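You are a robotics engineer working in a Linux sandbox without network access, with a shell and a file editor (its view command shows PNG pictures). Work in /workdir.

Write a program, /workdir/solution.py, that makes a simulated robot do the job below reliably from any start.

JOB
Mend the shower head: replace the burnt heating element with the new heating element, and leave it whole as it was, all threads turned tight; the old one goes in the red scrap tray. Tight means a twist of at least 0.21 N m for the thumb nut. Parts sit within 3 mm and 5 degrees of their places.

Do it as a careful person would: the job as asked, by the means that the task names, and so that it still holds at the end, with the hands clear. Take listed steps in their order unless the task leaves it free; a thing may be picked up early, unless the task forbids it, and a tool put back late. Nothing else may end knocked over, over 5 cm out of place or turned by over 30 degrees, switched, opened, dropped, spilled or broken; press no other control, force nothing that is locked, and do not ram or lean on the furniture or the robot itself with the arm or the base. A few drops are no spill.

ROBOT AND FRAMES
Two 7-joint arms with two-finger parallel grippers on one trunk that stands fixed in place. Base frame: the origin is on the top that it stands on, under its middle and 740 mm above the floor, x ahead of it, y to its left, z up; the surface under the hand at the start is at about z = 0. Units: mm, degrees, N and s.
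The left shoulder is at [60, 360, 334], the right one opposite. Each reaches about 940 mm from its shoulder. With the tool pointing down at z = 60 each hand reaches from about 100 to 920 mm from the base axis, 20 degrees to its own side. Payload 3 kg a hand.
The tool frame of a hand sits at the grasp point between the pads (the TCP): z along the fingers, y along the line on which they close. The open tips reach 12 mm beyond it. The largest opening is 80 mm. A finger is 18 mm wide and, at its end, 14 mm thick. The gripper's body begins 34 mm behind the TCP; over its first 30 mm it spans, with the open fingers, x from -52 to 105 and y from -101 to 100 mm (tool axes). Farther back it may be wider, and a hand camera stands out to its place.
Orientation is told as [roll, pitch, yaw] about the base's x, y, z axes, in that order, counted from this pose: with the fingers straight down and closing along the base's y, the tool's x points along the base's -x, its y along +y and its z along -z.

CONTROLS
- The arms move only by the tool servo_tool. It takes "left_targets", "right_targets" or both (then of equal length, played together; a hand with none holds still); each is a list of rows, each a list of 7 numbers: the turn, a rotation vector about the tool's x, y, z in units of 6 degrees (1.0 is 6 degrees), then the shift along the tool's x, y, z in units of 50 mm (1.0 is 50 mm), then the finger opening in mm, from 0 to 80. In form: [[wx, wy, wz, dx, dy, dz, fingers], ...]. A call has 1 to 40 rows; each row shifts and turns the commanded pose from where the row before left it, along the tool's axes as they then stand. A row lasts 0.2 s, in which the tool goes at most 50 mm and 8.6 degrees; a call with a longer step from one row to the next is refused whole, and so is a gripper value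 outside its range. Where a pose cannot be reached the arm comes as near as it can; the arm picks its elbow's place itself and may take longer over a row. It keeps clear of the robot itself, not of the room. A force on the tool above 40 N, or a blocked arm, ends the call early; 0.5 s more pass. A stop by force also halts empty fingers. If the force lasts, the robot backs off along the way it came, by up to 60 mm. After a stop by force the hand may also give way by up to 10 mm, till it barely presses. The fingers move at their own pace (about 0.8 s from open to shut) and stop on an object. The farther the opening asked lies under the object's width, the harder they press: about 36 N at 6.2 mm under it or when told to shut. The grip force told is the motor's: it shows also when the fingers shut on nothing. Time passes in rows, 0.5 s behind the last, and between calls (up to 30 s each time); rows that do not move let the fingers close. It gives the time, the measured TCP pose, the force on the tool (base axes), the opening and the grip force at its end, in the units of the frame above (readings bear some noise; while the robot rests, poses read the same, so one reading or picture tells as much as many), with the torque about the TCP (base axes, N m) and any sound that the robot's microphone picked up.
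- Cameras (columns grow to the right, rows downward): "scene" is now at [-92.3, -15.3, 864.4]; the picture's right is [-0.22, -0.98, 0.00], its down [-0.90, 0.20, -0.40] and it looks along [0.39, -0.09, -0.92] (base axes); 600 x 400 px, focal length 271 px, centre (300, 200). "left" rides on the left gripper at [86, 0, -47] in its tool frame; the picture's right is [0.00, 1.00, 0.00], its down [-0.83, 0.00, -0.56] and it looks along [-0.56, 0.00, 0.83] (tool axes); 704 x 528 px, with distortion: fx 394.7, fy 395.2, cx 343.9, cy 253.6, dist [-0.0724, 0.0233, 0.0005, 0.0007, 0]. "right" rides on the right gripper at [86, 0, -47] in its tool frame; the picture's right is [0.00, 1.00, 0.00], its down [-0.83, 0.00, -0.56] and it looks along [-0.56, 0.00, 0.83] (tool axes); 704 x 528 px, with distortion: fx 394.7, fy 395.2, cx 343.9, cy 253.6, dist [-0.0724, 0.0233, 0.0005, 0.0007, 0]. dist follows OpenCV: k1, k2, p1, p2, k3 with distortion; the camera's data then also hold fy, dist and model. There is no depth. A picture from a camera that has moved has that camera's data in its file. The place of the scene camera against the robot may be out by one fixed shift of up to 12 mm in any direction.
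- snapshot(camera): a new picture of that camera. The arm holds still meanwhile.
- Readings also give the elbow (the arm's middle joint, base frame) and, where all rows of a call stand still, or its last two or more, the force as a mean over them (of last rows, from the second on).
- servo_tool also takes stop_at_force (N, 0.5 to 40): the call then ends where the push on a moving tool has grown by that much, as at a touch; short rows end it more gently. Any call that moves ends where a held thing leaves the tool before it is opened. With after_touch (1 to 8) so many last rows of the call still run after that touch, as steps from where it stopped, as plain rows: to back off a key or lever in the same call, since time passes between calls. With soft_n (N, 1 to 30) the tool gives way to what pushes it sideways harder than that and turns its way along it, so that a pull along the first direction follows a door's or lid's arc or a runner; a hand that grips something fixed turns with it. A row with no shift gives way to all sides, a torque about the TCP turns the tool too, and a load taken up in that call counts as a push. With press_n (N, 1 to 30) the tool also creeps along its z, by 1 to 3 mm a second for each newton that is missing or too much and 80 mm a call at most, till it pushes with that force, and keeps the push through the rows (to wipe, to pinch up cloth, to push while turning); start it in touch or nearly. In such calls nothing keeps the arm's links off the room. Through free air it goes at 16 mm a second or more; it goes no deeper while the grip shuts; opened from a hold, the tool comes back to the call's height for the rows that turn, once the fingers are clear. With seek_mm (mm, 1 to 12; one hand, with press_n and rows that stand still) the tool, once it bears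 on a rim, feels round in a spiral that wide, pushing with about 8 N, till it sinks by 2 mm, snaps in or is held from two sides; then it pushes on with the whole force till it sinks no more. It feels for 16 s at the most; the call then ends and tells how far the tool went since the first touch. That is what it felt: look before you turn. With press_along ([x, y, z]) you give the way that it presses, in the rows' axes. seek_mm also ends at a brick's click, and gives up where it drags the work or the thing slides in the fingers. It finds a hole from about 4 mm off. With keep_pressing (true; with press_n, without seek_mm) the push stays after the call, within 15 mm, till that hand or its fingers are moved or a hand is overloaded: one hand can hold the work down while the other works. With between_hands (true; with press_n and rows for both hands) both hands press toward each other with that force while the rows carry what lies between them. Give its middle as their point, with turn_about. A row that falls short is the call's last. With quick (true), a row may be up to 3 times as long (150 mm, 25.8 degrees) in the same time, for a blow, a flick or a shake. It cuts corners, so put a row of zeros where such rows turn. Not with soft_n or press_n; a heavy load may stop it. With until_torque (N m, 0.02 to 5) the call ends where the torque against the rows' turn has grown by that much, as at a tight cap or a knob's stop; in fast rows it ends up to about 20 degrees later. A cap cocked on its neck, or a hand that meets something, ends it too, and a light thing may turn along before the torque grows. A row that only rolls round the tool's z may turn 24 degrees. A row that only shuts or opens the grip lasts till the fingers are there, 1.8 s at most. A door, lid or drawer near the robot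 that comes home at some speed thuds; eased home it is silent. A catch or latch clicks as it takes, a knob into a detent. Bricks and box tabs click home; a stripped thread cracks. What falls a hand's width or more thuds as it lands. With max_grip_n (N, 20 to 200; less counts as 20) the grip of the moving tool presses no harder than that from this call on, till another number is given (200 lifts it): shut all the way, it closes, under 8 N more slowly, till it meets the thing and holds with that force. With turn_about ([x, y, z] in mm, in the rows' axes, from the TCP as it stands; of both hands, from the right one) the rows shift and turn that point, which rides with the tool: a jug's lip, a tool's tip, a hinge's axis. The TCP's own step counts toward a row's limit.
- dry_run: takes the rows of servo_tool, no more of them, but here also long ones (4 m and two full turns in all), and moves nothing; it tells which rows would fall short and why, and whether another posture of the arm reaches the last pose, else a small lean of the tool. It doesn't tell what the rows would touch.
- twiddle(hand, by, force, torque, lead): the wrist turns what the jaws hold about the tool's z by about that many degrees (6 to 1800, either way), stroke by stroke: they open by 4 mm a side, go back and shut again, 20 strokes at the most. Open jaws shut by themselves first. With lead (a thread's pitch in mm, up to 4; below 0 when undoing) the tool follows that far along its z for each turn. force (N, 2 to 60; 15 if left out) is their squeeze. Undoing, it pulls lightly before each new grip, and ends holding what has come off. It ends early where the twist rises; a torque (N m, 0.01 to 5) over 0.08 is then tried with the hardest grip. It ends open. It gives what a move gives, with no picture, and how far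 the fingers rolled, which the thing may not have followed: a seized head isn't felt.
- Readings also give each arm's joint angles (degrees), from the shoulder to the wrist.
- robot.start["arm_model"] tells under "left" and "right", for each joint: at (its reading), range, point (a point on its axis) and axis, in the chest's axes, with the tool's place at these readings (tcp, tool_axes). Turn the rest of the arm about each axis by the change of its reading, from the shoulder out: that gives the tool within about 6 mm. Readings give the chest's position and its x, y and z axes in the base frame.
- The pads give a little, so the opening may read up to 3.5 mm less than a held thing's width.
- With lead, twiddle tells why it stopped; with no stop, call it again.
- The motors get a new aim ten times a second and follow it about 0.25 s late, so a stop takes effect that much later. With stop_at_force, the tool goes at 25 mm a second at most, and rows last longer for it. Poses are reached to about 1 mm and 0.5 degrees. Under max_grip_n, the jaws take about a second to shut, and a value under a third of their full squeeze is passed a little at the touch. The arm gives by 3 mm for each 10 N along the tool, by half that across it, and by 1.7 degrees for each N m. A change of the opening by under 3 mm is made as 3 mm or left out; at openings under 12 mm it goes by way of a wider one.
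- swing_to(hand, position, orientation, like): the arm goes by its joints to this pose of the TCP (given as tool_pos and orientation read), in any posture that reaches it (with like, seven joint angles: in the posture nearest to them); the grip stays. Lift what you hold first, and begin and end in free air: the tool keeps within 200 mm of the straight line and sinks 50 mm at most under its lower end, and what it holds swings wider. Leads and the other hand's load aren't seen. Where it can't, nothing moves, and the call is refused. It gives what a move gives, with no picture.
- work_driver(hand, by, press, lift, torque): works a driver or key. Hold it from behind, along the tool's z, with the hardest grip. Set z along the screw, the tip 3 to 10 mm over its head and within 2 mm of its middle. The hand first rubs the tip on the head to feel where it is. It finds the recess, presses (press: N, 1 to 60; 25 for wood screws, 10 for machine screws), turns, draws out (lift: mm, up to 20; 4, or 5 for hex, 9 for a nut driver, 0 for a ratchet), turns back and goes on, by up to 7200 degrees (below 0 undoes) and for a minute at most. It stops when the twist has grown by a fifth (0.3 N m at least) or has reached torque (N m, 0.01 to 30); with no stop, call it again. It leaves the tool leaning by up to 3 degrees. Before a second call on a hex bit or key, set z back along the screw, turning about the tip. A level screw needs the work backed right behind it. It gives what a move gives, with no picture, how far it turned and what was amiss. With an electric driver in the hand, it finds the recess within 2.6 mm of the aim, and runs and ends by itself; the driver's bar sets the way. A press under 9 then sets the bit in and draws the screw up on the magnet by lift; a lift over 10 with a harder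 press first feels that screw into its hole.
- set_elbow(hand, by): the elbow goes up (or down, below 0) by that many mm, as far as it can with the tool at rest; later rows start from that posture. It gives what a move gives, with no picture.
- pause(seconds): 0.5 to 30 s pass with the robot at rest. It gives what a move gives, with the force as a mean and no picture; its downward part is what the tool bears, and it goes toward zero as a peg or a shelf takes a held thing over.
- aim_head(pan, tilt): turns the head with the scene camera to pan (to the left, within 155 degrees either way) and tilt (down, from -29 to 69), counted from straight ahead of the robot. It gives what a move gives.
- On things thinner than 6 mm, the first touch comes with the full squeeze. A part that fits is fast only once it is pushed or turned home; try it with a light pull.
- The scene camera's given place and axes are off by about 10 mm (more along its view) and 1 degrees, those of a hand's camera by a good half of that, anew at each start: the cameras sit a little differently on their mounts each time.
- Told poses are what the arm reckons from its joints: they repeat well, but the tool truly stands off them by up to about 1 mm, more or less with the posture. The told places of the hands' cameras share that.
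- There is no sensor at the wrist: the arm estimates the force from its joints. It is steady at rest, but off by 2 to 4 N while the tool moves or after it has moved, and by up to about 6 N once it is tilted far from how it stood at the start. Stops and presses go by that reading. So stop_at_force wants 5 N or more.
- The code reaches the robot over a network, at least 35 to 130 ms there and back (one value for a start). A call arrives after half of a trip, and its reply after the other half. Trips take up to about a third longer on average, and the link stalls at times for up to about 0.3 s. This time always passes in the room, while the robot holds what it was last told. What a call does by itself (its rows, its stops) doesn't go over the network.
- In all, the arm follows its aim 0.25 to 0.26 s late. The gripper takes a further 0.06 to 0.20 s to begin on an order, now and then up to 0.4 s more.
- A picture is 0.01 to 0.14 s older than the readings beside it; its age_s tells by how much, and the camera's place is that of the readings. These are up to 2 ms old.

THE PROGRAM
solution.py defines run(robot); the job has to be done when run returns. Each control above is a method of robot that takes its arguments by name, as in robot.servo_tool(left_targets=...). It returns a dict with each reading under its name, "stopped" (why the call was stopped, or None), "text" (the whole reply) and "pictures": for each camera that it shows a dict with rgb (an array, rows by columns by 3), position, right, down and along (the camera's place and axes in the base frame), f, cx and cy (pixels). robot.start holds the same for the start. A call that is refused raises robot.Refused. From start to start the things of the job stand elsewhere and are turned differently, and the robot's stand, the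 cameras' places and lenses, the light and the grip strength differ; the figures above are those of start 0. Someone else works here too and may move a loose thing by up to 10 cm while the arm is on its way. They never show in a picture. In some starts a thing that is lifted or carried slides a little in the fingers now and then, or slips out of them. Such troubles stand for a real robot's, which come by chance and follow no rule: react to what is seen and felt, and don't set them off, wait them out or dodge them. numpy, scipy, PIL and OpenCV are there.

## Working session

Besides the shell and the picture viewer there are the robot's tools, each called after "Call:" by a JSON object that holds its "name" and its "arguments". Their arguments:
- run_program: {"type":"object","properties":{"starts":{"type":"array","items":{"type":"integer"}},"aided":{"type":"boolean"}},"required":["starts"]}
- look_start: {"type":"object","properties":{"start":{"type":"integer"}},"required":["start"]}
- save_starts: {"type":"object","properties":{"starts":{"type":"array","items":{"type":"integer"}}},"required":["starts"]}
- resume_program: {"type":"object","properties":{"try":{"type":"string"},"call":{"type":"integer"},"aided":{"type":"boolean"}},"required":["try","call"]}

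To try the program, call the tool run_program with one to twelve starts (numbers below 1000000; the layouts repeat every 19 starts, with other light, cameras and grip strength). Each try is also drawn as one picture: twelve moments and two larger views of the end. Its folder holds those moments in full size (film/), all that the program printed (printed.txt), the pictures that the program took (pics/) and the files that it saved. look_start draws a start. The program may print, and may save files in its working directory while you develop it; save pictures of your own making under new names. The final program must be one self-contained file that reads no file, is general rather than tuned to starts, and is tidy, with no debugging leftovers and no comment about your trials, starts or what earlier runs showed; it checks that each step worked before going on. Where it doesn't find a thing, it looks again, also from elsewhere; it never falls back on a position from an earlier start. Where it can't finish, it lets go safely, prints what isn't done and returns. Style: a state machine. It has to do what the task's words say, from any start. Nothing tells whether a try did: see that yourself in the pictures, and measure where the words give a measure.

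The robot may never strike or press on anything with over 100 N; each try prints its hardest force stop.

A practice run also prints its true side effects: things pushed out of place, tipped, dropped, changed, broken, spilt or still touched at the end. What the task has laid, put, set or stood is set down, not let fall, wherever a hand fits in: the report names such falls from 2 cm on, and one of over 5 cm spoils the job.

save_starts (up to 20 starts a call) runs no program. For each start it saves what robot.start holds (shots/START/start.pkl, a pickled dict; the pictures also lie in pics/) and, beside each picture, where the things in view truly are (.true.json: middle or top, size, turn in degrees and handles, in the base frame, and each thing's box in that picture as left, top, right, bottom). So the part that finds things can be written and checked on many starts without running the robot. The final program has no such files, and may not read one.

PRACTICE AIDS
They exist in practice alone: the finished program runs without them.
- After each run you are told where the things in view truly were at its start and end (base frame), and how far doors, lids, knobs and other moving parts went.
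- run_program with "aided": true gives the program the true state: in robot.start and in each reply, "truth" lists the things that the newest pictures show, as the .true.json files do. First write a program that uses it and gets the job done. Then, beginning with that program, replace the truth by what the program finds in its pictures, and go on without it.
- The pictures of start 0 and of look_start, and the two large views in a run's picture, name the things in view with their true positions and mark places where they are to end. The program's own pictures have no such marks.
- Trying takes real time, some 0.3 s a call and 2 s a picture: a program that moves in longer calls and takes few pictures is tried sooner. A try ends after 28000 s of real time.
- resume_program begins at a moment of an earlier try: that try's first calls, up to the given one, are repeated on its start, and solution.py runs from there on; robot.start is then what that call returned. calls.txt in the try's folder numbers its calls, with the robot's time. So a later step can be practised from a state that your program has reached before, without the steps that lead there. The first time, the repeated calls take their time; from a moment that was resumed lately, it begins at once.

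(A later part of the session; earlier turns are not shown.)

```bash
cd /workdir; cat src/e_plan.py
```

```text
# --------------------------------------------------------------------------- what is where, and how to move it

TILTS = (0.0, 18.0, 32.0, SLANT, -15.0, -25.0)   # the hand's tilts on the bench, in the order of preference
RIGHTING = ((-25.0, 50.0), (50.0, -25.0))        # from one to the other turns a part far enough to tip on to its next face
MARGINS = (6.0, 0.0)                             # mm beside the hand; the second is the last resort


class Place(Enum):
    BENCH = auto()
    TRAY = auto()
    ROD = auto()
    PERCH = auto()   # on top of another part


@dataclass
class Grip:
    """How the hand holds a part: its tilts at the grasp and at the release, and whether it closes on the part's ends."""
    part: Part
    first: float
    last: float
    endwise: bool = False

    @property
    def width(self):
        return self.part.height if self.endwise else self.part.width

    @property
    def opening(self):
        return self.width + 17

    def point(self, pose):
        """Where the fingers take the part: high enough for their tips to clear what it rests on."""
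        part = self.part
        point = pose(part.hold * UP) if stands(pose) else pose(part.middle) + (part.radius - 8 if self.endwise else 5) * UP
        return point + max(0, part.bottom(pose) + least_height(self.first) - point[2]) * UP

    def yaws(self, pose):
        """The yaws for taking a leaning part, such that the change of tilt raises its top; None where any will do."""
        if not 45 < pose.lean < 170:
            return None
        heading = math.degrees(math.atan2(pose.axes[1, 2], pose.axes[0, 2])) + 90 * self.endwise
        if self.part.reversible or self.first == self.last:
            return [heading, heading + 180]
        return [heading + 180 * (self.last > self.first)]


@dataclass
class Move:
    """One part's way from where it is to a goal. `grasp` and `release` are the tool's poses."""
    grip: Grip
    goal: Place
    arm: Arm
    grasp: Pose
    release: Pose
    in_hand: Pose   # the part's pose in the tool's frame
    cost: float

    @property
    def part(self):
        return self.grip.part

    @property
    def put(self):
        """The part's pose when it is let go."""
        return self.release @ self.in_hand


def stands(pose):
    return pose.lean < 45


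def settled(part, pose, level):
    """The resting pose on that level into which the part tips from this pose."""
    top = pose.axes[:, 2] * (-1 if part.reversible and pose.lean > 90 else 1)
    lean = min(part.leans, key=lambda lean: abs(lean - math.degrees(math.acos(np.clip(top[2], -1, 1)))))
    return part.resting(pose(part.middle) * LEVEL + level * UP, lean, math.degrees(math.atan2(top[1], top[0])))


def alike(tool, other, apart):
    """Whether two tool poses put both ends of the gripper's body within that many mm of each other."""
    ends = [[0, -100, -80], [0, 100, -80]]
    return np.linalg.norm(tool(ends) - other(ends), axis=1).max() < apart


def distinct(stances, apart, most):
    """The first few of these (cost, tool pose) that are not alike."""
    chosen = []
    for cost, tool in stances:
        if not any(alike(tool, other, apart) for _, other in chosen):
            chosen.append((cost, tool))
        if len(chosen) == most:
            break
    return chosen


class World:
    """The things of the job, as last seen."""

    def __init__(self, arms, bench, head, tray):
        self.arms, self.bench, self.head, self.tray = arms, bench, head, tray
        self.mended = (ELEMENT, CORE, FILTER, SPRAY, NUT, CAP)   # what belongs on the rod, from the bottom up
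        self.stack = (BURNT, *self.mended[1:])                   # what is seated on it
        self.loose = {}                                          # the poses of the other parts
        self.trail = {}                                          # where each part was last seen or held
        self.nut_top = UP                                        # no picture shows which way up the nut is
        self.margin = MARGINS[0]

    def note(self, seen):
        """Take in the sighting of a loose part."""
        if seen.part in (CHAMBER, RING) and CORE in self.mended:
            self.mended = (ELEMENT, CHAMBER, RING, *self.mended[2:])
            self.loose[CHAMBER] = upright(*seen.pose.at[:2])
        overturned = seen.part is NUT and seen.pose.axes[:, 2] @ self.nut_top < -0.3
        self.loose[seen.part] = NUT.overturned(seen.pose) if overturned else seen.pose
        self.trail[seen.part] = seen.pose(seen.part.middle)

    def forget(self, part):
        self.stack = tuple(other for other in self.stack if other is not part)
        self.loose.pop(part, None)

    def missing(self):
        return [part for part in (BURNT, *self.mended) if part not in self.stack and part not in self.loose]

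    def pose_of(self, part):
        return upright(*self.head[:2], part.seat) if part in self.stack else self.loose[part]

    def on_rod(self, at):
        return math.dist(at[:2], self.head[:2]) < 12

    def place_of(self, at):
        """The place of something that rests on that point."""
        if self.on_rod(at):
            return Place.ROD
        if at[2] > TRAY_RIM:
            return Place.PERCH
        inside = np.all(np.abs(self.tray.inverse()(at)[:2]) < np.array(TRAY_SIZE) / 2)
        return Place.TRAY if inside else Place.BENCH

    def find(self, view, part, head, around, reach):
        """Sightings of the part near a point: on the bench, in the tray, on another part or on the rod."""
        levels = [(around * LEVEL, reach)]
        if part is RING:
            levels.append((around * LEVEL + CHAMBER.height * UP, reach))
        if math.dist(around[:2], head[:2]) < reach:
            yield from sightings_on_rod(view, part, head)
            levels += [(head + (SPRAY.seat + NOZZLE_LEVEL) * UP, SPRAY.radius)] * (SPRAY in self.stack)
        others = [(pose(other.middle), other.radius) for other, pose in self.loose.items() if other is not part]
        for middle, radius in levels:
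            spots = [spot - part.middle for spot in colour_spots(view, part, middle + part.middle, radius)]
            for spot in [spot for spot in spots if self.can_lie_at(spot, others)][:3]:
                yield from sightings_at(view, part, spot + TRAY_FLOOR * UP * (self.place_of(spot) is Place.TRAY))

    def find_any_form(self, view, part, head, around, reach):
        """As find; but a fall can part the chamber from its ring, or leave the ring askew on top of it."""
        yield from self.find(view, part, head, around, reach)
        if part is CORE:
            yield from self.find(view, CHAMBER, head, around, reach)
            for seen in self.find(view, RING, head, around, reach):
                if self.place_of(RING.foot(seen.pose)) is Place.PERCH:
                    yield replace(seen, score=seen.score - 0.35)   # it shows as well where it sits true

    def can_lie_at(self, spot, others):
        if self.place_of(spot) is Place.PERCH:
            return math.dist(spot[:2], self.head[:2]) > NUT.radius + 5
        taken = any(math.dist(spot[:2], at[:2]) < radius for at, radius in [*others, (self.head, BOWL_RADIUS)])
        return self.bench.is_open(spot) and not taken

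    def next_to_fit(self):
        return next((part for part in self.mended if part not in self.stack), None)

    def tasks(self):
        """(part, goal) for what can be done next, the most pressing first. None is left when the job is done."""
        def home(part):
            return Place.TRAY if part is BURNT else Place.BENCH

        places = {part: self.place_of(part.foot(pose)) for part, pose in self.loose.items()}
        stranded = [(part, home(part)) for part in places if places[part] in (Place.ROD, Place.PERCH)]
        if stranded:
            return stranded
        tasks = [(part, home(part)) for part, pose in self.loose.items()
                 if places[part] is not home(part) or not (stands(pose) or part is BURNT)]
        if BURNT in self.stack:
            return [*tasks, (self.stack[-1], home(self.stack[-1]))]
        part = self.next_to_fit()
        if part is None:
            return tasks
        if part not in dict(tasks):
            tasks.append((part, Place.ROD))
        near = sorted(self.loose, key=lambda other: math.dist(self.loose[other].at, self.loose[part].at))
        return tasks + [(other, Place.BENCH) for other in near[1:] if other is not BURNT
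                        and math.dist(self.loose[other].at, self.loose[part].at) < other.radius + 130]

    def posts(self, but):
        """The loose parts as (place, radius, top)."""
        return [(pose(part.middle), np.linalg.norm((pose(part.corners) - pose(part.middle)) * LEVEL, axis=1).max(),
                 pose(part.corners)[:, 2].max()) for part, pose in self.loose.items() if part is not but]

    def skyline(self, part, place=Place.BENCH):
        """What the hand must keep clear of while it has this part at that place."""
        posts = self.posts(but=part)
        if place is not Place.ROD:
            posts += [(self.head, BOWL_RADIUS, BOWL_RIM), (self.head, 8, ROD_TOP)]
            posts += [(self.head, radius, other.seat + height) for other in self.stack if other is not part
                      for radius, height in other.profile[2:]]
        level = part.bottom(self.loose[part]) if place is Place.PERCH else 0
        return self.bench.skyline(posts, None if place is Place.TRAY else self.tray, level, self.margin)

    def stances(self, arm, grip, skyline, points, tilt, yaws=None):
        """(cost, tool pose) for the tool at any of these points and yaws, the cheapest first."""
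        if yaws is None:
            swivels = np.tile(np.arange(-135.0, 136, 15 if len(points) > 1 else 5), (len(points), 1))
        else:
            swivels = wrapped(np.array(yaws) - arm.bearing(points)[:, None])
        at, swivels = np.repeat(points, swivels.shape[1], axis=0), swivels.ravel()
        axes = tool_axes(np.column_stack([0 * swivels, tilt + 0 * swivels, arm.bearing(at) + swivels]))
        stretch = np.linalg.norm((at + axes @ WRIST - arm.shoulder) * LEVEL, axis=1)
        cost = 0.6 * np.abs(swivels) + 3 * np.maximum(np.abs(stretch - 540) - 150, 0)
        cost += np.linalg.norm((at - self.head) * LEVEL, axis=1)
        cost += 4 * np.maximum(220 - np.linalg.norm(at * LEVEL, axis=1), 0)   # the mast hinders the arms
        within = (stretch > 230) & (stretch < 760) & (np.linalg.norm((at - arm.shoulder) * LEVEL, axis=1) > 170)
        order = [index for index in np.argsort(cost) if within[index] and abs(swivels[index]) < 150]
        stances = []
        for first in range(0, len(order), 200):
            some = order[first:first + 200]
            crowding = self.bench.crowding(skyline, hand_points(at[some], axes[some], grip.opening, arm.shoulder))
            stances += [(cost[i] + 150 * c, Pose(at[i], axes[i])) for i, c in zip(some, crowding) if c < np.inf]
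            if np.sum(crowding == 0) > 60:
                break
        return sorted(stances, key=lambda stance: stance[0])

    def grasps(self, arm, grip, skyline, pose):
        """Stances for taking the part at that pose."""
        return self.stances(arm, grip, skyline, grip.point(pose)[None], grip.first, grip.yaws(pose))

    def claim(self, part, feet, place=Place.BENCH):
        """Points that the part and the hand will take up at the best of these feet."""
        skyline, grip = self.skyline(part, place), Grip(part, part.tilt, part.tilt)
        ways = [(cost, arm, tool) for arm in self.arms
                for cost, tool in self.stances(arm, grip, skyline, feet + part.hold * UP, part.tilt)[:1]]
        if not ways:
            return np.empty((0, 3))
        _, arm, tool = min(ways, key=lambda way: way[0])
        hand = hand_points(tool.at[None], tool.axes[None], grip.opening, arm.shoulder)[0]
        return np.vstack([hand, tool.at * LEVEL, tool.at * LEVEL + (part.radius + 10) * circle(12)])

    def free_places(self, part, claimed):
        """Bare places on the mat where the part stands clear of all that is there now and of the claimed points."""
        feet = level_grid(BENCH_MIDDLE, 200, 720, 20).reshape(-1, 3)
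        feet = feet[self.bench.read(self.bench.elbow_room, feet) > part.radius + 22]
        others = [(self.head, 95), (self.tray.at, 60), *(post[:2] for post in self.posts(but=None)),
                  *((point, -10) for point in claimed[claimed[:, 2] < part.height + 15])]
        for at, radius in others:
            feet = feet[np.linalg.norm((feet - at) * LEVEL, axis=1) > radius + part.radius + 45]
        return feet

    def parking_places(self, part):
        """Free places for the part: first those that leave room for the parts that are to be moved after it,
        which are harder to place, and then all."""
        later, claimed = copy(self), [np.empty((0, 3))]
        if BURNT in self.stack:
            later.stack = ()
        waiting = later.next_to_fit()
        if waiting in self.loose and waiting is not part:
            claimed.append(later.claim(waiting, self.loose[waiting].at[None]))
        for other in self.stack if BURNT in self.stack else ():
            if other is BURNT and part is not BURNT:
                claimed.append(later.claim(BURNT, self.tray(TRAY_FLOOR * UP)[None], Place.TRAY))
            elif other is not part:
                claimed.append(later.claim(other, later.free_places(other, np.vstack(claimed))))
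            later.stack += (other,)
        return [self.free_places(part, np.vstack(claimed[:count])) for count in (len(claimed), 2, 1)]

    def feet_at(self, part, goal):
        if goal is Place.BENCH:
            return self.parking_places(part)
        return [(self.head + part.seat * UP if goal is Place.ROD else self.tray(TRAY_FLOOR * UP))[None]]

    def releases(self, arm, grip, skyline, feet, in_hand):
        """Stances that bring the held part to rest on any of these feet."""
        held = Pose(np.zeros(3), tool_axes([0, grip.last, 0])) @ in_hand
        return self.stances(arm, grip, skyline, feet + max(-grip.part.bottom(held), least_height(grip.last)) * UP, grip.last)

    def grips(self, part, pose, goal):
        """The grips that bring the part from that pose to its goal, or nearer to standing."""
        if not stands(pose) and goal is not Place.TRAY:
            return [Grip(part, *tilts) for tilts in RIGHTING]
        at_rod = goal is Place.ROD or self.on_rod(pose.at)
        return [Grip(part, tilt, tilt) for tilt in ([part.tilt] if at_rod else TILTS)]

    def ways(self, part, pose, goal, grips, most):
        """Moves of the part from that pose to a goal with any of these grips, the best first."""
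        here, there = self.skyline(part, self.place_of(part.foot(pose))), self.skyline(part, goal)
        for feet in self.feet_at(part, goal):
            for grip in grips:
                moves = []
                for arm in self.arms:
                    grasps = distinct(self.grasps(arm, grip, here, pose), 20, 25)
                    if grasps:
                        releases = self.releases(arm, grip, there, feet, grasps[0][1].inverse() @ pose)
                        moves += [Move(grip, goal, arm, grasp, release, grasp.inverse() @ pose, first + second)
                                  for second, release in distinct(releases, 45, most) for first, grasp in grasps]
                yield from sorted(moves, key=lambda move: move.cost)

    def moves(self, part, goal):
        """Ways to bring the part to its goal; then ways to a place from which the hand can get on with it."""
        pose = self.pose_of(part)
        if stands(pose):
            pose = upright(*(pose(part.hold * UP) - part.hold * UP))
        elif part.width < 1.9 * part.radius:
            return   # overturned, it is too wide for the fingers
        onward = self.grips(part, pose, goal)
        yield from self.ways(part, pose, goal, onward, 5)
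        if not self.on_rod(pose.at):
            skyline = self.skyline(part)
            grips = [Grip(part, tilt, tilt, endwise) for endwise in {False, abs(pose.lean - 90) < 20} for tilt in TILTS]
            for move in self.ways(part, pose, Place.BENCH, grips, 20):
                easy = 100 + math.dist(move.put.at[:2], self.head[:2])
                if any(cost < easy for arm in self.arms for grip in onward
                       for cost, _ in self.grasps(arm, grip, skyline, move.put)[:1]):
                    yield move

    def escapes(self, move):
        """Ways to put down the part that is held on this move."""
        skyline = self.skyline(move.part)
        for feet in self.parking_places(move.part):
            for _, release in distinct(self.releases(move.arm, move.grip, skyline, feet, move.in_hand), 45, 10):
                yield replace(move, goal=Place.BENCH, release=release)

    def vantages(self, skyline, spot):
        """(arm, stops) that bring a hand's camera high over a spot or near it, the nearest first."""
        places = level_grid(spot * LEVEL + (TRAVEL + 25) * UP, 120, 120, 120).reshape(-1, 3)
        stances = [(math.dist(at[:2], spot[:2]) + abs(math.dist(at[:2], arm.shoulder[:2]) - 450) / 3, arm, at)
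                   for arm in self.arms for at in places if math.dist(at[:2], arm.shoulder[:2]) > 250 and at[0] > 100]
        for _, arm, at in sorted(stances, key=lambda stance: stance[0]):
            yield arm, self.crossing(arm, skyline, arm.aim, arm.stance(at, 30))

    def crossing(self, arm, skyline, start, end, load=np.empty((0, 3))):
        """The poses between which the hand crosses from above `start` to above `end`, with points that it carries."""
        height = min(start.at[2], end.at[2]) + 30 if len(load) else TRAVEL
        way = arm.between(at_height(start, height), at_height(end, height), np.linspace(0, 1, 30))
        at, axes = np.array([pose.at for pose in way]), np.array([pose.axes for pose in way])
        points = [hand_points(at, axes, 65, arm.shoulder), at[:, None] + load @ axes.transpose(0, 2, 1)]
        height += max(0, self.bench.headroom(skyline, np.concatenate(points, axis=1)))
        return [at_height(start, max(height, start.at[2])), at_height(end, max(height, end.at[2]))]

    def carrying(self, move, skyline, start):
        """The crossing of a move, from `start` on."""
        load = move.in_hand(np.vstack([move.part.corners, np.zeros(3)]))
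        return self.crossing(move.arm, skyline, start, move.release, load)
```

```bash
cd /workdir; cat src/f_job.py; cat src/z_debug.py
```

```text
# --------------------------------------------------------------------------- the job

HOVER = 75.0          # the hand looks at a part from this far above its grasp
NUT_GRIP = 28.0       # N; the jaws slip round the nut before they can harm its thread
NUT_TWIST = 0.33      # N m, with a margin over TIGHT for the error of the reading
PATIENCE = 20         # moves and searches for one part, or setbacks in all, before the job is given up


class State(Enum):
    SURVEY = auto()
    CALIBRATE = auto()
    MAP = auto()
    LOOK_ROUND = auto()
    SEARCH = auto()
    CHOOSE = auto()
    APPROACH = auto()
    GRASP = auto()
    UNSCREW = auto()
    CARRY = auto()
    SET_DOWN = auto()
    FIT = auto()
    SCREW = auto()
    PRESS = auto()
    LET_GO = auto()
    BACK_OFF = auto()
    FINISH = auto()
    GIVE_UP = auto()
    END = auto()


class Job:
    """The state machine. Each state is a method that returns the next state."""

    def __init__(self, robot):
        self.robot = robot
        self.arms = [Arm(robot, 'left'), Arm(robot, 'right')]
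        self.scene_mount = np.zeros(6)
        self.rough_head = None
        self.world = None
        self.move = None            # the move under way
        self.barred = []            # (arm, tool pose) at which an arm has been blocked
        self.efforts = Counter()    # moves and searches for each part
        self.troubles = []

    def run(self):
        state = State.SURVEY
        while state is not State.END:
            try:
                state = getattr(self, state.name.lower())()
            except Dropped:
                self.world.trail[self.move.part] = self.move.arm.pose.at
                state = self.setback('it slipped out of the fingers', State.BACK_OFF)
            except (Blocked, self.robot.Refused) as error:
                if self.move:
                    arm = self.move.arm
                    self.barred.append((arm, self.move.release if arm.holding else self.move.grasp))
                state = self.setback(error, State.BACK_OFF)

    def setback(self, what, then):
        self.troubles.append(f'{self.move.part.name}: {what}' if self.move else str(what))
        print(self.troubles[-1])
        return then if len(self.troubles) <= PATIENCE else State.GIVE_UP

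    def rest(self):
        for arm in self.arms:
            arm.rest()

    def overview(self):
        """A picture of the whole bench, with the arms out of the way."""
        self.rest()
        return View(self.robot.snapshot(camera='scene')['pictures']['scene'], self.scene_mount)

    def survey(self):
        """Find the shower head."""
        self.scene_mount = np.zeros(6)
        self.robot.aim_head(pan=(0, 20, -20)[len(self.troubles) % 3], tilt=65)
        self.rough_head = find_head(self.overview())
        if self.rough_head is None:
            return self.setback('the shower head is not to be seen', State.SURVEY)
        return State.CALIBRATE

    def calibrate(self):
        """Let each hand's camera measure the spray head from several sides."""
        for arm in self.arms:
            self.rest()
            arm.mount, arm.head, sightings = np.zeros(6), None, []
            guess = upright(*self.rough_head[:2], SPRAY.seat)
            for tilt, swivel in ((0, -125), (SLANT, -35), (SLANT, 35), (0, 125), (0, 60), (SLANT, 0), (0, -60)):
                stance = arm.stance(guess.at * LEVEL + (TRAVEL + 10) * UP, tilt, swivel)
                if len(sightings) < 4 and arm.can_reach(stance):
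                    arm.go(stance)
                    view = arm.look()
                    found = find_nozzles(view, guess, 15 if sightings else 39)
                    if found:
                        sightings.append((view, *found))
                        guess = upright(*found[0].at[:2], SPRAY.seat)
            if len(sightings) >= 2:
                arm.mount, arm.head = calibrate(sightings)
        if all(arm.head is None for arm in self.arms):
            return self.setback('the hands cannot make out the spray head', State.SURVEY)
        return State.MAP

    def map(self):
        """Find the tray, the new element and the free room on the bench."""
        arms = [arm for arm in self.arms if arm.head is not None]
        head = np.mean([arm.head for arm in arms], axis=0)
        view = self.overview()
        self.scene_mount[3:] = (head - self.rough_head) @ view.told.axes
        view.remount(self.scene_mount)
        tray = find_tray(view, BENCH_MIDDLE, 600)
        if tray is None:
            return self.setback('the scrap tray is not to be seen', State.SURVEY)
        element = find_standing(view, ELEMENT, 600)
        loose = [(tray.at, 70)] + ([(element.pose.at, ELEMENT.radius)] if element else [])
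        self.world = World(arms, Bench(view, head, loose, [arm.shoulder for arm in self.arms]), head, tray)
        if element:
            self.world.note(element)
        return State.CHOOSE

    def look_round(self):
        """See whether the tray and the loose parts are still where they were."""
        self.move = None
        view, world = self.overview(), self.world
        world.tray = find_tray(view, BENCH_MIDDLE, 600) or world.tray
        for part, pose in list(world.loose.items()):
            if is_bare(view, pose(part.middle), part.radius + 8):
                print(f'The {part.name} has been moved.')
                world.forget(part)
        return State.CHOOSE

    def search(self):
        """Look for a missing part with a hand's camera: where it last was, where the scene camera shows its
        colour, at the head, and then all over the bench."""
        world, part = self.world, self.world.missing()[0]
        self.efforts[part] += 1
        hints = [spot for spot in colour_spots(self.overview(), part, BENCH_MIDDLE + part.middle, 650)
                 if world.can_lie_at(spot, [post[:2] for post in world.posts(but=part)])]
        skyline = world.skyline(part)
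        sweep = level_grid(BENCH_MIDDLE, 120, 480, 240).reshape(-1, 3)
        sightings = []
        for spot in [world.trail.get(part, world.head), *hints[:2], world.head, *sweep]:
            arm = self.go_over(spot, skyline)
            if arm:
                sightings += world.find_any_form(arm.look(), part, arm.head, spot, 220)
            if best_of(sightings, SURE):
                break
        seen = best_of(sightings)
        if seen is None:
            return self.setback(f'the {part.name} is not to be found', State.GIVE_UP)
        world.note(seen)
        return State.CHOOSE

    def go_over(self, spot, skyline):
        """Bring a hand's camera over a spot; returns its arm, or None if neither gets there."""
        for arm, stops in self.world.vantages(skyline, spot):
            for other in self.arms:
                if other is not arm:
                    other.rest()
            if arm.go_any(stops):
                return arm
        return None

    def choose(self):
        """Pick the next part, and an arm and a way for it."""
        self.move = None
        self.rest()
        world = self.world
        if max(self.efforts.values(), default=0) > PATIENCE:
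            return self.setback(f'the {self.efforts.most_common(1)[0][0].name} does not go to its place', State.GIVE_UP)
        if world.missing():
            return State.SEARCH
        tasks = world.tasks()
        if not tasks:
            return State.FINISH
        for world.margin, (part, goal) in product(MARGINS, tasks):
            self.move = self.first_in_reach(part, world.moves(part, goal))
            if self.move:
                self.efforts[part] += 1
                return State.APPROACH
        then = State.LOOK_ROUND if self.barred else State.GIVE_UP
        self.barred = []
        return self.setback(f'no hand can get at the {tasks[0][0].name}', then)

    def first_in_reach(self, part, moves):
        """The first of these moves that the arm can make from where it is, or None."""
        world, barred = self.world, list(self.barred)
        skyline = world.skyline(part)
        for move in moves:
            arm = move.arm
            ends = [move.release] if arm.holding else [move.grasp, move.release]
            if any(other is arm and alike(end, tool, 15) for other, tool in barred for end in ends):
                continue
            there = [] if arm.holding else [*world.crossing(arm, skyline, arm.aim, move.grasp), move.grasp]
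            onward = [*world.carrying(move, skyline, [arm.aim, *there][-1]), move.release]
            if arm.can_reach(*there, *onward, at_height(move.release, TRAVEL)):
                return move
            barred.append((arm, move.grasp if there and not arm.can_reach(*there) else move.release))
        return None

    def see(self, arm, part, expected):
        """A sighting of the part at or near the pose expected, or None."""
        view = arm.look()
        there = sighting(view, part, expected, 9, (3, 3, 0, 0, 0, 10))
        return best_of([there, *self.world.find(view, part, arm.head, expected.at, 110)])

    def approach(self):
        """Go above the part and see where exactly it is."""
        move, world = self.move, self.world
        arm, part = move.arm, move.part
        arm.opening = move.grip.opening
        expected = world.pose_of(part)
        if part in world.stack:
            move.grasp = move.grasp.shifted(arm.head - world.head)
        hover = move.grasp.shifted(HOVER * UP)
        arm.go(*world.crossing(arm, world.skyline(part), arm.aim, hover), hover)
        if part in world.stack:
            return State.GRASP
        seen = self.see(arm, part, expected)
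        if seen is None:
            world.forget(part)
            return self.setback('it is not where it was', State.LOOK_ROUND)
        world.note(seen)
        pose = world.loose[part]
        if part.reversible and pose.axes[:, 2] @ expected.axes[:, 2] < 0:
            pose = part.overturned(pose)
        swing = np.degrees(np.cross(expected.axes[:, 2], pose.axes[:, 2])) * UP
        grasp = Pose(move.grip.point(pose), turn(swing) @ move.grasp.axes)
        if not alike(grasp, move.grasp, 8 if stands(pose) else 15) or pose.axes[:, 2] @ expected.axes[:, 2] < 0.97:
            return State.CHOOSE
        move.grasp = grasp
        return State.GRASP

    def grasp(self):
        arm, part, grasp = self.move.arm, self.move.part, self.move.grasp
        self.world.forget(part)
        if arm.feel(grasp.shifted(10 * UP), force=10, step=4) > 3 or arm.feel(grasp, force=10) > 3:
            raise Blocked('the fingers met something on the way down')
        arm.grip(self.move.grip.width)
        return State.UNSCREW if part is NUT and self.world.on_rod(grasp.at) else State.CARRY

    def regrip_nut(self, arm, swivel, force):
        """Open, roll the wrist back to that swivel and take the nut again."""
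        arm.open(NUT.width + 12)
        arm.roll(arm.polar(arm.aim)[5] - swivel)
        height = np.clip(arm.aim.at[2], NUT.seat + NUT.hold, THREAD_START + NUT.hold)
        arm.go(arm.stance(arm.head * LEVEL + height * UP, 0, swivel))
        arm.grip(NUT.width, force)
        arm.head = arm.head + 0.3 * (arm.pose.at - arm.head) * LEVEL   # the nut draws the jaws to the true axis

    def unscrew(self):
        """Undo the nut stroke by stroke, till a light pull lifts it."""
        arm = self.move.arm
        for _ in range(16):
            self.regrip_nut(arm, -STROKE / 2, 200)
            arm.roll(-STROKE, sink=-THREAD_PITCH * STROKE / 360)
            if arm.aim.at[2] - NUT.hold > THREAD_START - 1:
                held = arm.aim
                if arm.feel(held.shifted(6 * UP), force=9) < 1:
                    return State.CARRY
                arm.slide(held, pace=4)
        raise Blocked('it does not come off its thread')

    def carry(self):
        """Lift the part clear and bring it over its goal."""
        move, arm = self.move, self.move.arm
        if move.goal is Place.ROD:
            move.release = move.release.shifted(arm.head - self.world.head)
        arm.slide(arm.aim.shifted(12 * UP), pace=4)
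        start = Pose(arm.aim.at, move.grasp.axes) if move.part is NUT and self.world.on_rod(arm.aim.at) else arm.aim
        above, over = self.world.carrying(move, self.world.skyline(move.part), start)
        arm.go(Pose(above.at, arm.aim.axes), above, pace=25)
        arm.go(over, pace=35)
        return State.FIT if move.goal is Place.ROD else State.SET_DOWN

    def set_down(self):
        """Lower the part till it touches."""
        arm, release = self.move.arm, self.move.release
        if arm.feel(release.shifted(15 * UP), force=8, step=4) > 3:
            raise Blocked('something is in the way')
        arm.feel(release.shifted(-12 * UP))
        return State.LET_GO

    def fit(self):
        """Thread the part on the rod and bring it down to its seat."""
        arm, part = self.move.arm, self.move.part
        seat = THREAD_START if part is NUT else part.seat
        home = self.move.release.shifted((seat - part.seat) * UP)
        clear = home.at[2] + ROD_TOP + 8 - seat
        arm.go(at_height(home, clear), pace=10)
        slack = 6.0
        for width in (4, 4, 4, 4, 7, 7):
            short = arm.feel(home.shifted(-8 * UP)) - 8
            if part is NUT and short < -4.5:   # only upside down does it slide over the thread
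                self.move.in_hand = NUT.overturned(self.move.in_hand)
                break
            if short < slack:
                return {NUT: State.SCREW, CAP: State.PRESS}.get(part, State.LET_GO)
            stuck = arm.pose.at[2]
            arm.seek(width)
            if arm.pose.at[2] < stuck - 3:
                home, lift = home.shifted(0.7 * (arm.pose.at - home.at) * LEVEL), 2
            else:   # it is caught and needs a new run, or it has slid down in the fingers and is seated
                slack, lift = min(14, (ROD_TOP - seat) / 2), 20
            arm.slide(at_height(home, min(arm.pose.at[2] + lift, clear)), pace=4)
        arm.go(at_height(home, clear + 4), pace=10)
        raise Blocked('it does not take its place on the rod')

    def screw(self):
        """Run the nut down its thread, and tighten it."""
        arm = self.move.arm
        for _ in range(16):
            self.regrip_nut(arm, STROKE / 2, NUT_GRIP)
            ran_on = arm.roll(STROKE, sink=THREAD_PITCH * STROKE / 360, until_torque=0.35)
            if (not ran_on or arm.aim.at[2] < NUT.seat + NUT.hold) and self.tighten(arm):
                return State.LET_GO
        raise Blocked('it does not come tight')

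    def tighten(self, arm):
        """Turn the nut in small steps; True once it has been felt to resist with NUT_TWIST."""
        arm.open(NUT.width + 12)
        arm.roll(arm.polar(arm.aim)[5] - 60)
        arm.roll(15, step=5)
        idle = arm.reads('ft_torque')[2]     # the wrist's own drag in this direction
        arm.grip(NUT.width, NUT_GRIP)
        for _ in range(20):
            arm.roll(3)
            if arm.reads('ft_torque')[2] - idle > NUT_TWIST:
                return True
        return False

    def press(self):
        """Press the cap, harder each time, till it snaps on."""
        arm = self.move.arm
        touch = arm.pose
        for force in (16, 24, 33):
            if not arm.snapped:
                arm.slide(touch.shifted(UP), pace=3)
                arm.feel(touch.shifted(-14 * UP), force=force, step=0.7)
        if not arm.snapped:
            raise Blocked('it does not snap on')
        return State.LET_GO

    def let_go(self):
        """Open, rise, and see that the part is where it was put."""
        move, world = self.move, self.world
        arm, part = move.arm, move.part
        arm.open(move.grip.opening)
        arm.go(arm.aim.shifted(HOVER * UP), pace=20)
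        world.trail[part] = move.put.at
        level = {Place.ROD: part.seat, Place.TRAY: TRAY_FLOOR}.get(move.goal, 0)
        expected = settled(part, move.put, level)
        if part is NUT:
            world.nut_top = expected.axes[:, 2]
        seen = self.see(arm, part, expected)
        if seen is None:
            return self.setback('it is not where it was put', State.LOOK_ROUND)
        if move.goal is Place.ROD and math.dist(seen.pose.at, move.put.at) < 4 and seen.pose.lean < 5:
            world.stack += (part,)
        else:
            world.note(seen)
        return State.LOOK_ROUND

    def back_off(self):
        """After a mishap: take what the hand holds to a free place, or else let go where it is."""
        if self.world is None:
            return State.SURVEY
        move = self.move
        if move and move.arm.holding:
            arm = move.arm
            threaded = self.world.on_rod(arm.pose.at) and (arm.pose @ move.in_hand).at[2] < ROD_TOP
            escape = None if threaded else self.first_in_reach(move.part, self.world.escapes(move))
            if escape:
                self.move = escape
                return State.CARRY
        self.release()
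        return State.LOOK_ROUND

    def release(self):
        """Lower what a hand holds till it rests on something, and open."""
        if self.move:
            arm = self.move.arm
            if arm.holding:
                arm.feel(at_height(arm.aim, 10))
            arm.open(self.move.grip.opening)

    def finish(self):
        print('The shower head is mended, and the burnt element lies in the scrap tray.')
        return State.END

    def give_up(self):
        for step in (self.release, self.rest):
            try:
                step()
            except (Dropped, Blocked, self.robot.Refused) as error:
                print(f'While letting go: {error}')
        print(f'Given up: {self.troubles[-1]}.')
        if self.world is None or BURNT in self.world.stack:
            print('Not done: the burnt element is still in the shower head.')
        if self.world:
            print('Not in the head:', ', '.join(part.name for part in self.world.mended if part not in self.world.stack))
        return State.END


def run(robot):
    Job(robot).run()


# ------------------------------------------------------------------ DEBUG (not part of the final file)
import pickle as _pk, builtins as _bi, traceback as _tb, io as _io, zlib as _zl, base64 as _b64, time as _tm
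np.set_printoptions(suppress=True, linewidth=200, precision=1)
_LOG = open('log.txt', 'w')
_D = dict(clock=0.0, n=0, calls=0, truth={}, job=None, rd={}, saved={}, resume=None)
_PARTS = {p.name: p for p in (CAP, NUT, SPRAY, FILTER, RING, CHAMBER, CORE, BURNT, ELEMENT)}
def log(*a): _bi.print('%6.1f #%d' % (_D['clock'], _D['calls']), *a, file=_LOG, flush=True)
def print(*a): log('PRINT', *a); _bi.print('%.0f' % _D['clock'], *a)
class _Spy:
    def __init__(s, robot): s._r = robot; s.start = robot.start; s.Refused = robot.Refused
    def __getattr__(s, name):
        def call(**k):
            _D['calls'] += 1
            try: rep = getattr(s._r, name)(**k)
            except s.Refused as e: log('REFUSED', name, str(e)[:200]); raise
            _D['clock'] = rep.get('clock', _D['clock'])
            extra = ' / '.join(l for l in rep['text'].split('\n') if not l.startswith(('left_', 'right_', 'clock', 'chest', 'head pan')) and 'joints allow' not in l and 'stops so far' not in l and 'as much as was asked' not in l)[:160]
            if name == 'servo_tool':
                h = 'left' if 'left_targets' in k else 'right'; _D['rd'] = {a: b for a, b in rep.items() if a not in ('pictures', 'text', 'truth')}
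                opts = {a: b for a, b in k.items() if 'targets' not in a and a != 'press_along'}
                log('   ', h[0], len(k[h + '_targets']), opts or '', 'p', rep[h + '_tool_pos'], 'o', rep[h + '_orientation'], 'F', rep[h + '_wrist_force'], 'Tz', rep[h + '_ft_torque'][2], 'gap', rep[h + '_finger_gap'], extra)
            elif name == 'swing_to':
                h = k['hand']; log('    swing', h[0], rep[h + '_tool_pos'], rep[h + '_joint angles'], extra)
            elif name == 'dry_run':
                if 'every row is in reach' not in rep['text']: log('    dry', list(k)[0][0], extra)
            elif name == 'snapshot':
                _D['n'] += 1; cam = k['camera']; job = _D['job']
                t = rep.get('truth') or []
                if isinstance(t, dict): t = t.get('things', t)
                _D['truth'] = {x['name']: x for x in t}
                mount = job.scene_mount if cam == 'scene' else job.arms[cam == 'right'].mount
                pic = dict(rep['pictures'][cam]); pic['rgb'] = cv2.imencode('.png', np.asarray(pic['rgb']))[1]
                name_ = 'my%03d_%s_%s_%s' % (_D['n'], cam, _D.get('state'), job.move.part.name.replace(' ', '-') if job.move else '')
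                _pk.dump(dict(pic=pic, truth=t, rd=_D['rd'], mount=np.array(mount), heads=[a.head for a in job.arms]), open(name_ + '.pkl', 'wb'))
                log('    snap', name_)
            return rep
        return call
def _true(part):
    t = _D['truth'].get({ELEMENT: 'heating element', CORE: 'heating chamber'}.get(part, part.name))
    return t and 'TRUE %s foot %s tilt %s' % (t['centre'], t['foot_top_z'][0], t['tilt'])
class _P(_pk.Pickler):
    def persistent_id(s, o):
        if isinstance(o, Part): return ('part', o.name)
        if isinstance(o, _Spy): return ('robot',)
        if isinstance(o, Enum): return ('enum', type(o).__name__, o.name)
        if isinstance(o, type) and globals().get(o.__name__) is o and o.__module__ == __name__: return ('cls', o.__name__)
        if isinstance(o, Bench): return ('bench',)
        if isinstance(o, dict) and 'text' in o: return ('reply', {a: b for a, b in o.items() if a not in ('pictures', 'truth', 'text')})
def _save(job, name):
    b = _io.BytesIO(); _P(b, 4).dump(job)
    with open('states.pk', 'ab') as f:
        if job.world and _D.get('bench') is not job.world.bench:
            _D['bench'] = job.world.bench; _pk.dump(('bench', 0, _zl.compress(_pk.dumps(job.world.bench.__dict__))), f)
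        _pk.dump((name, _D['calls'], b.getvalue()), f)
def _load(robot, blob):
    name, calls, data, bench = _pk.loads(_b64.b64decode(blob))
    class U(_pk.Unpickler):
        def persistent_load(s, i):
            if i[0] == 'part': return _PARTS[i[1]]
            if i[0] == 'robot': return robot
            if i[0] == 'enum': return globals()[i[1]][i[2]]
            if i[0] == 'cls': return globals()[i[1]]
            if i[0] == 'reply': return dict(i[1], text='')
            b = Bench.__new__(Bench); b.__dict__.update(_pk.loads(_zl.decompress(bench))); return b
    _D['calls'] = calls
    return U(_io.BytesIO(data)).load(), State[name.upper()]
def _state(name):
    f = getattr(Job, name)
    def g(self):
        if _D['resume']:
            s, _D['resume'] = _D['resume'], None
            return s
        _D['state'] = name; _D['job'] = self; log(name.upper(), self.move.part.name if self.move else '')
        _save(self, name); t0 = _tm.process_time()
        nxt = f(self)
        if name == 'choose' and nxt is State.APPROACH:
            m = self.move; log('  move', m.part.name, m.goal.name, m.arm.side, m.grasp.at, m.arm.polar(m.grasp)[4:], '->', m.release.at, m.arm.polar(m.release)[4:], 'cost %d cpu %.1f' % (m.cost, _tm.process_time() - t0))
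        if name == 'calibrate': log('  cal', self.rough_head, [(a.mount.round(2).tolist(), a.head) for a in self.arms])
        return nxt
    setattr(Job, name, g)
for _s in State:
    if _s is not State.END: _state(_s.name.lower())
def _spy(name, fmt):
    f = globals()[name]
    def g(*a, **k):
        out = f(*a, **k); log('  ', name, fmt(a, out)); return out
    globals()[name] = g
_spy('find_nozzles', lambda a, o: o and '%s lean %.2f n %d' % (o[0].at, o[0].lean, len(o[1])))
_best = best_of
def best_of(sightings, *a):
    S = list(sightings); part = S and max(S, key=lambda s: s.score).part; shown = []
    for s in sorted(S, key=lambda s: -s.score):
        if len(shown) < 2 and all(math.dist(s.pose.at, o.pose.at) > 3 for o in shown): shown.append(s)
    log('   best', part and part.name[-12:], ' | '.join('%s lean %.0f %.2f(%.2f %.2f %.2f)' % (s.pose(s.part.middle), s.pose.lean, s.score, s.share, s.within, s.outside) for s in shown), part and _true(part))
    return _best(S, *a)
_BLOB = None
def run(robot):
    try:
        if _BLOB:
            job, _D['resume'] = _load(_Spy(robot), _BLOB); job.run()
        else: Job(_Spy(robot)).run()
    except Exception: print(_tb.format_exc()[-900:])
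```

```bash
cd /workdir; cat dev/st.py dev/fk.py dev/lg dev/sub.py dev/resume.py; ls runs/058_start15 | head -20; grep -n "leant" runs/058_start15/log.txt | cut -c1-330
```

```text
exec(open('/workdir/dev/lib.py').read())
import io,zlib,sys,time
def states(run,start):
    f=open('/workdir/runs/%s_start%s/states.pk'%(run,start),'rb'); S=[]; bench=None
    try:
        while True:
            n,c,d=pickle.load(f)
            if n=='bench': bench=d
            else: S.append((n,c,d,bench))
    except EOFError: return S
PARTS={p.name:p for p in (CAP,NUT,SPRAY,FILTER,RING,CHAMBER,CORE,BURNT,ELEMENT)}
def load(run,start,name='choose',k=-1):
    n,c,data,bench=[s for s in states(run,start) if s[0]==name or s[1]==name][k]
    class U(pickle.Unpickler):
        def persistent_load(s,i):
            if i[0]=='part': return PARTS[i[1]]
            if i[0]=='robot': return None
            if i[0]=='enum': return globals()[i[1]][i[2]]
            if i[0]=='cls': return globals()[i[1]]
            if i[0]=='reply': return dict(i[1],text='')
            b=Bench.__new__(Bench); b.__dict__.update(pickle.loads(zlib.decompress(bench))); return b
    return U(io.BytesIO(data)).load()
def why(job,part):
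    w=job.world; pose=w.loose[part]; print(part.name,pose(part.middle),'lean %.0f'%pose.lean,'heading %.0f'%math.degrees(math.atan2(pose.axes[1,2],pose.axes[0,2])))
    for w.margin in MARGINS:
        sk=w.skyline(part)
        for arm in w.arms:
            G=w.grips(part,pose,Place.BENCH)+[Grip(part,t,t,e) for e in (False,True) for t in TILTS]
            print(' ',w.margin,arm.side,[len(w.grasps(arm,g,sk,pose)) for g in G])
exec(open('/workdir/dev/lib.py').read())
M=pickle.load(open('/workdir/shots/14/start.pkl','rb'))['arm_model']
def fk(side,q):
    m=M[side]; P=np.array(m['point'],float); A=np.array(m['axis'],float); tcp=np.array(m['tcp'],float)
    for i in range(7):
        R=turn(unit(A[i])*(q[i]-m['at'][i])); c=P[i].copy()
        P[i+1:]=(P[i+1:]-c)@R.T+c; A[i+1:]=A[i+1:]@R.T; tcp=R@(tcp-c)+c
    return P+[0,0,334.1],A,tcp+[0,0,334.1]
if __name__=='__main__':
    R=[]
    for f in sorted(glob.glob('/workdir/runs/05[67]*/my*approach*')+glob.glob('/workdir/runs/043*/my*approach*')+glob.glob('/workdir/runs/043*/my*let_go*')):
        d=pickle.load(open(f,'rb'))['rd']; side='left' if '_left_' in f else 'right'
        P,A,tcp=fk(side,d[side+'_joint angles']); ax=tool_axes(d[side+'_orientation']); at=np.array(d[side+'_tool_pos'])
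        sh=np.array([60,360 if side=='left' else -360,334.]); wrist=at+ax@WRIST; al=ax[:,2]
        fo=(0.8*sh+0.2*wrist)*[1,1,0]+640*UP-wrist; b=wrist+88*unit(fo-al*(fo@al))
        fe=np.array(d[side+'_elbow'])-wrist; b2=wrist+88*unit(fe-al*(fe@al))
        R.append((np.linalg.norm(b-P[4]),np.linalg.norm(b2-P[4]),np.degrees(np.arccos(-unit(fo)@unit(A[4]))),b[2]-P[4][2]))
        if '057_start14' in f and abs(at[0]-233)<3 and abs(at[1]+213)<4: print(f[-35:],at,d[side+'_orientation'],'true',P[4],'est',b,'axis',A[4],'j6',A[5],d[side+'_joint angles'])
    R=np.array(R); print(len(R)); print(np.percentile(R,[0,50,90,99,100],axis=0))
#!/bin/sh
# lg run start from to : log lines between two clock times
awk -v a=$3 -v b=$4 '$1+0>=a && $1+0<=b' /workdir/runs/$1_start$2/log.txt | grep -v "snap my" | sed -e 's/heating chamber with its seal ring/core/; s/new heating element/element/; s/stop_at_force/saf/; s/the commanded pose is now the measured one//; s/  */ /g; s/, /,/g' | cut -c1-${5:-210}
def sub(f, a, b):
    f = '/workdir/' + f; s = open(f).read(); assert s.count(a) == 1, (f, a, s.count(a)); open(f, 'w').write(s.replace(a, b))
#!/usr/bin/env python
# resume.py RUN START [clock-or-state-index]: without index lists states; with call number builds solution.py resuming there
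import sys, pickle, base64, os
f = open('/workdir/runs/%s_start%s/states.pk' % tuple(sys.argv[1:3]), 'rb'); S = []; bench = None
try:
    while True:
        n, c, d = pickle.load(f)
        if n == 'bench': bench = d
        else: S.append((n, c, d, bench))
except EOFError: pass
if len(sys.argv) < 4: print(' '.join('%s:%d' % s[:2] for s in S)); sys.exit()
s = [s for s in S if s[1] == int(sys.argv[3])][0]
open('/tmp/blob.py', 'w').write('_BLOB = %r\n' % base64.b64encode(pickle.dumps(s)) + (open(sys.argv[4]).read() if len(sys.argv) > 4 else ''))
print('resume at', s[:2]); os.system('/workdir/build.sh /tmp/blob.py')
calls.txt
film
film.png
log.txt
my001_scene_survey_.pkl
my002_left_calibrate_.pkl
my003_left_calibrate_.pkl
my004_left_calibrate_.pkl
my005_left_calibrate_.pkl
my006_right_calibrate_.pkl
my007_right_calibrate_.pkl
my008_right_calibrate_.pkl
my009_right_calibrate_.pkl
my010_scene_map_.pkl
my011_left_let_go_end-cap.pkl
my012_scene_look_round_.pkl
my013_left_let_go_thumb-nut.pkl
my014_scene_look_round_.pkl
my015_left_let_go_spray-head.pkl
my016_scene_look_round_.pkl
661: 982.2 #521     l 14 {'stop_at_force': 6.0} p [271.3, 138.4, 19.8] o [0.1, 49.7, -46.1] F [-2.2, -1.8, -0.6] Tz -0.11 gap 29.2 the left forearm leant on something, up to 41 N / hardest press of base, trunk or arm so far: 37 N / stopped in row 8 (left hand): the arm was blocked (forearm 
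665: 984.3 #523     l 6  p [271.1, 139.0, 32.3] o [0.1, 49.7, -46.1] F [-1.8, -1.1, -3.3] Tz -0.02 gap 29.2 the left forearm leant on something, up to 5 N / hardest press of base, trunk or arm so far: 37 N
670: 991.0 #527     l 14 {'stop_at_force': 6.0} p [230.1, 120.1, 15.1] o [0.0, 49.9, -39.6] F [-2.9, -1.4, -2.1] Tz -0.06 gap 29.2 the left forearm leant on something, up to 26 N / hardest press of base, trunk or arm so far: 37 N / stopped in row 10 (left hand): the arm was blocked (forearm
674: 993.1 #529     l 6  p [230.0, 120.5, 27.2] o [0.0, 49.9, -39.7] F [-1.9, -1.6, -4.0] Tz -0.21 gap 29.2 the left forearm leant on something, up to 12 N / hardest press of base, trunk or arm so far: 37 N
```

```bash
cd /workdir; dev/lg 058 15 965 1012 260; grep -n "^52[0-9]" runs/058_start15/calls.txt | cut -c1-200; cat dev/lib.py; ls runs/058_start15/film
```

```text
 969.0 #514 l 17 {'saf': 10} p [230.0,61.7,29.8] o [-0.1,-25.0,-116.5] F [-2.5,1.0,0.9] Tz 0.0 gap 48.0 
 970.7 #515 l 6 {'saf': 10} p [229.7,61.7,20.2] o [-0.1,-25.0,-116.5] F [-2.1,0.7,0.7] Tz 0.2 gap 48.0 
 971.9 #516 l 1 {'max_grip_n': 200} p [229.7,61.7,20.2] o [-0.1,-25.0,-116.5] F [-2.4,0.9,0.8] Tz 0.2 gap 29.2 
 971.9 #516 CARRY thumb nut
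 973.6 #517 l 6 p [230.1,61.9,31.5] o [-0.1,-25.0,-116.5] F [-1.4,0.6,-2.5] Tz 0.01 gap 29.2 
 975.2 #518 l 5 p [230.4,61.6,44.0] o [-0.1,-25.0,-116.5] F [-1.1,1.3,-3.6] Tz -0.19 gap 29.2 
 978.8 #519 l 15 p [269.3,140.0,44.9] o [-0.2,49.7,-46.6] F [-1.9,-0.8,-2.3] Tz -0.08 gap 29.2 
 978.8 #519 SET_DOWN thumb nut
 980.1 #520 l 4 {'saf': 8} p [269.5,139.6,29.5] o [0.3,50.1,-46.2] F [-1.8,-1.5,-1.3] Tz -0.05 gap 29.2 
 982.2 #521 l 14 {'saf': 6.0} p [271.3,138.4,19.8] o [0.1,49.7,-46.1] F [-2.2,-1.8,-0.6] Tz -0.11 gap 29.2 the left forearm leant on something,up to 41 N / hardest press of base,trunk or arm so far: 37 N / stopped in row 8 (left hand): the arm was blocked (for
 982.2 #521 PRINT thumb nut: the arm touches something
 982.2 #521 BACK_OFF thumb nut
 982.2 #522 CARRY thumb nut
 984.3 #523 l 6 p [271.1,139.0,32.3] o [0.1,49.7,-46.1] F [-1.8,-1.1,-3.3] Tz -0.02 gap 29.2 the left forearm leant on something,up to 5 N / hardest press of base,trunk or arm so far: 37 N
 985.9 #524 l 5 p [270.5,138.8,45.4] o [0.1,49.7,-46.1] F [-1.9,-0.9,-2.9] Tz -0.16 gap 29.2 hardest press of base,trunk or arm so far: 37 N
 987.2 #525 l 4 p [229.6,120.3,45.3] o [0.0,49.9,-39.6] F [-1.4,-0.8,-2.4] Tz -0.22 gap 29.2 hardest press of base,trunk or arm so far: 37 N
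 987.2 #525 SET_DOWN thumb nut
 988.6 #526 l 4 {'saf': 8} p [229.6,120.5,30.3] o [0.0,49.9,-39.7] F [-1.8,-1.2,-1.7] Tz -0.06 gap 29.2 hardest press of base,trunk or arm so far: 37 N
 991.0 #527 l 14 {'saf': 6.0} p [230.1,120.1,15.1] o [0.0,49.9,-39.6] F [-2.9,-1.4,-2.1] Tz -0.06 gap 29.2 the left forearm leant on something,up to 26 N / hardest press of base,trunk or arm so far: 37 N / stopped in row 10 (left hand): the arm was blocked (fo
 991.0 #527 PRINT thumb nut: the arm touches something
 991.0 #527 BACK_OFF thumb nut
 991.0 #528 CARRY thumb nut
 993.1 #529 l 6 p [230.0,120.5,27.2] o [0.0,49.9,-39.7] F [-1.9,-1.6,-4.0] Tz -0.21 gap 29.2 the left forearm leant on something,up to 12 N / hardest press of base,trunk or arm so far: 37 N
 994.9 #530 l 6 p [229.9,120.2,79.0] o [0.0,49.9,-39.7] F [-2.2,-0.6,-4.5] Tz -0.31 gap 29.2 hardest press of base,trunk or arm so far: 37 N
 996.6 #531 l 6 p [210.5,100.2,79.2] o [0.1,50.2,-15.1] F [-0.6,-1.5,-1.6] Tz -0.12 gap 29.2 hardest press of base,trunk or arm so far: 37 N
 996.6 #531 SET_DOWN thumb nut
 999.8 #532 l 13 {'saf': 8} p [210.3,99.6,30.3] o [0.1,50.2,-15.1] F [-1.4,-0.4,-0.8] Tz 0.0 gap 29.2 hardest press of base,trunk or arm so far: 37 N
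1002.4 #533 l 14 {'saf': 6.0} p [210.5,99.6,14.7] o [0.1,50.2,-15.1] F [-1.8,-1.1,0.0] Tz 0.11 gap 29.2 hardest press of base,trunk or arm so far: 37 N
1002.4 #533 LET_GO thumb nut
1003.3 #534 l 1 p [210.5,99.6,14.7] o [0.1,50.2,-15.1] F [-2.2,-0.7,-0.2] Tz 0.09 gap 48.4 hardest press of base,trunk or arm so far: 37 N
1005.1 #535 l 6 p [210.7,99.9,89.9] o [0.0,50.0,-15.1] F [-2.2,-0.7,-2.7] Tz -0.17 gap 48.4 hardest press of base,trunk or arm so far: 37 N
1005.1 #536 best thumb nut [205.1 97.7 5.9] lean 0 1.04(0.54 1.00 0.00) | [206.8 96.8 15.6] lean 90 0.61(0.18 0.92 0.07) TRUE [206.0,98.0,6.0] foot 0.0 tilt 0
1005.1 #536 LOOK_ROUND thumb nut
1007.1 #538 l 6 p [210.6,100.2,224.4] o [0.0,50.0,-15.0] F [-2.3,-2.2,-3.1] Tz -0.29 gap 48.4 hardest press of base,trunk or arm so far: 37 N
1010.3 #540 l 13 p [379.9,360.0,540.4] o [-0.1,0.1,-0.3] F [-1.5,-0.5,-2.2] Tz -0.13 gap 80.0 hardest press of base,trunk or arm so far: 37 N
520:520 980.1 s servo_tool
521:521 982.2 s servo_tool
522:522 982.5 s dry_run
523:523 984.3 s servo_tool
524:524 985.9 s servo_tool
525:525 987.2 s servo_tool
526:526 988.6 s servo_tool
527:527 991.0 s servo_tool
528:528 991.4 s dry_run
529:529 993.1 s servo_tool
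import glob, pickle, os, numpy as np, cv2
np.set_printoptions(suppress=True, linewidth=160, precision=2)
for f in sorted(glob.glob('/workdir/src/[a-y]_*.py')): exec(compile(open(f).read(), f, 'exec'))
def ld(f, mount=None):
    f = sorted(glob.glob(f))[0]; d = pickle.load(open(f, 'rb'))
    if d['pic']['rgb'].ndim < 3: d['pic']['rgb'] = cv2.imdecode(d['pic']['rgb'], 1)
    if mount is None: mount = d['mount'] if 'mount' in d else M0['left' if '_left_' in f else 'right']
    v = View(d['pic'], mount); v.T = {t['name']: t for t in d['truth'] or []}; v.rd = d['rd']; v.f = f; v.heads = d.get('heads')
    return v
M0 = {'left': np.array([-0.06,0.27,0.39,-4.19,1.91,-0.98]), 'right': np.array([-0.31,0.19,-0.06,-5.26,2.2,-5.82])}
def draw(v, items, size=380, pad=1.5, text=''):
    part, pose = items[0]
    c = v.pixels(pose(part.height / 2 * UP)); r = max(12, pad * max(part.radius, part.height/2) * v.focal[0] / np.linalg.norm(pose(part.height / 2 * UP) - v.camera.at))
    s = size / (2 * r); A = np.array([[s, 0, size / 2 - s * c[0]], [0, s, size / 2 - s * c[1]]])
    im = cv2.warpAffine(np.ascontiguousarray(v.rgb[:, :, ::-1]), A, (size, size), flags=cv2.INTER_CUBIC)
    for k, (part, pose) in enumerate(items):
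        for p in drawn_edges(v, part, pose)[1]:
            cv2.circle(im, tuple(int(a) for a in (A @ [p[0], p[1], 1]) * 4), 5, [(255, 0, 255), (0, 255, 255)][k % 2], -1, cv2.LINE_AA, 2)
    if v.rgb.shape[1] == 704: im = cv2.rotate(im, cv2.ROTATE_180)
    cv2.putText(im, text, (3, 14), 0, 0.45, (255, 255, 0))
    return im
def sheet(ims, cols, name='a'):
    ims = list(ims)
    while len(ims) % cols: ims.append(np.zeros_like(ims[0]))
    cv2.imwrite('/workdir/view/%s.png' % name, np.vstack([np.hstack(ims[i:i + cols]) for i in range(0, len(ims), cols)]))
00_0s.png
01_69s.png
02_158s.png
03_305s.png
04_469s.png
05_602s.png
06_690s.png
07_790s.png
08_1016s.png
09_1183s.png
10_1254s.png
11_1346s.png
```

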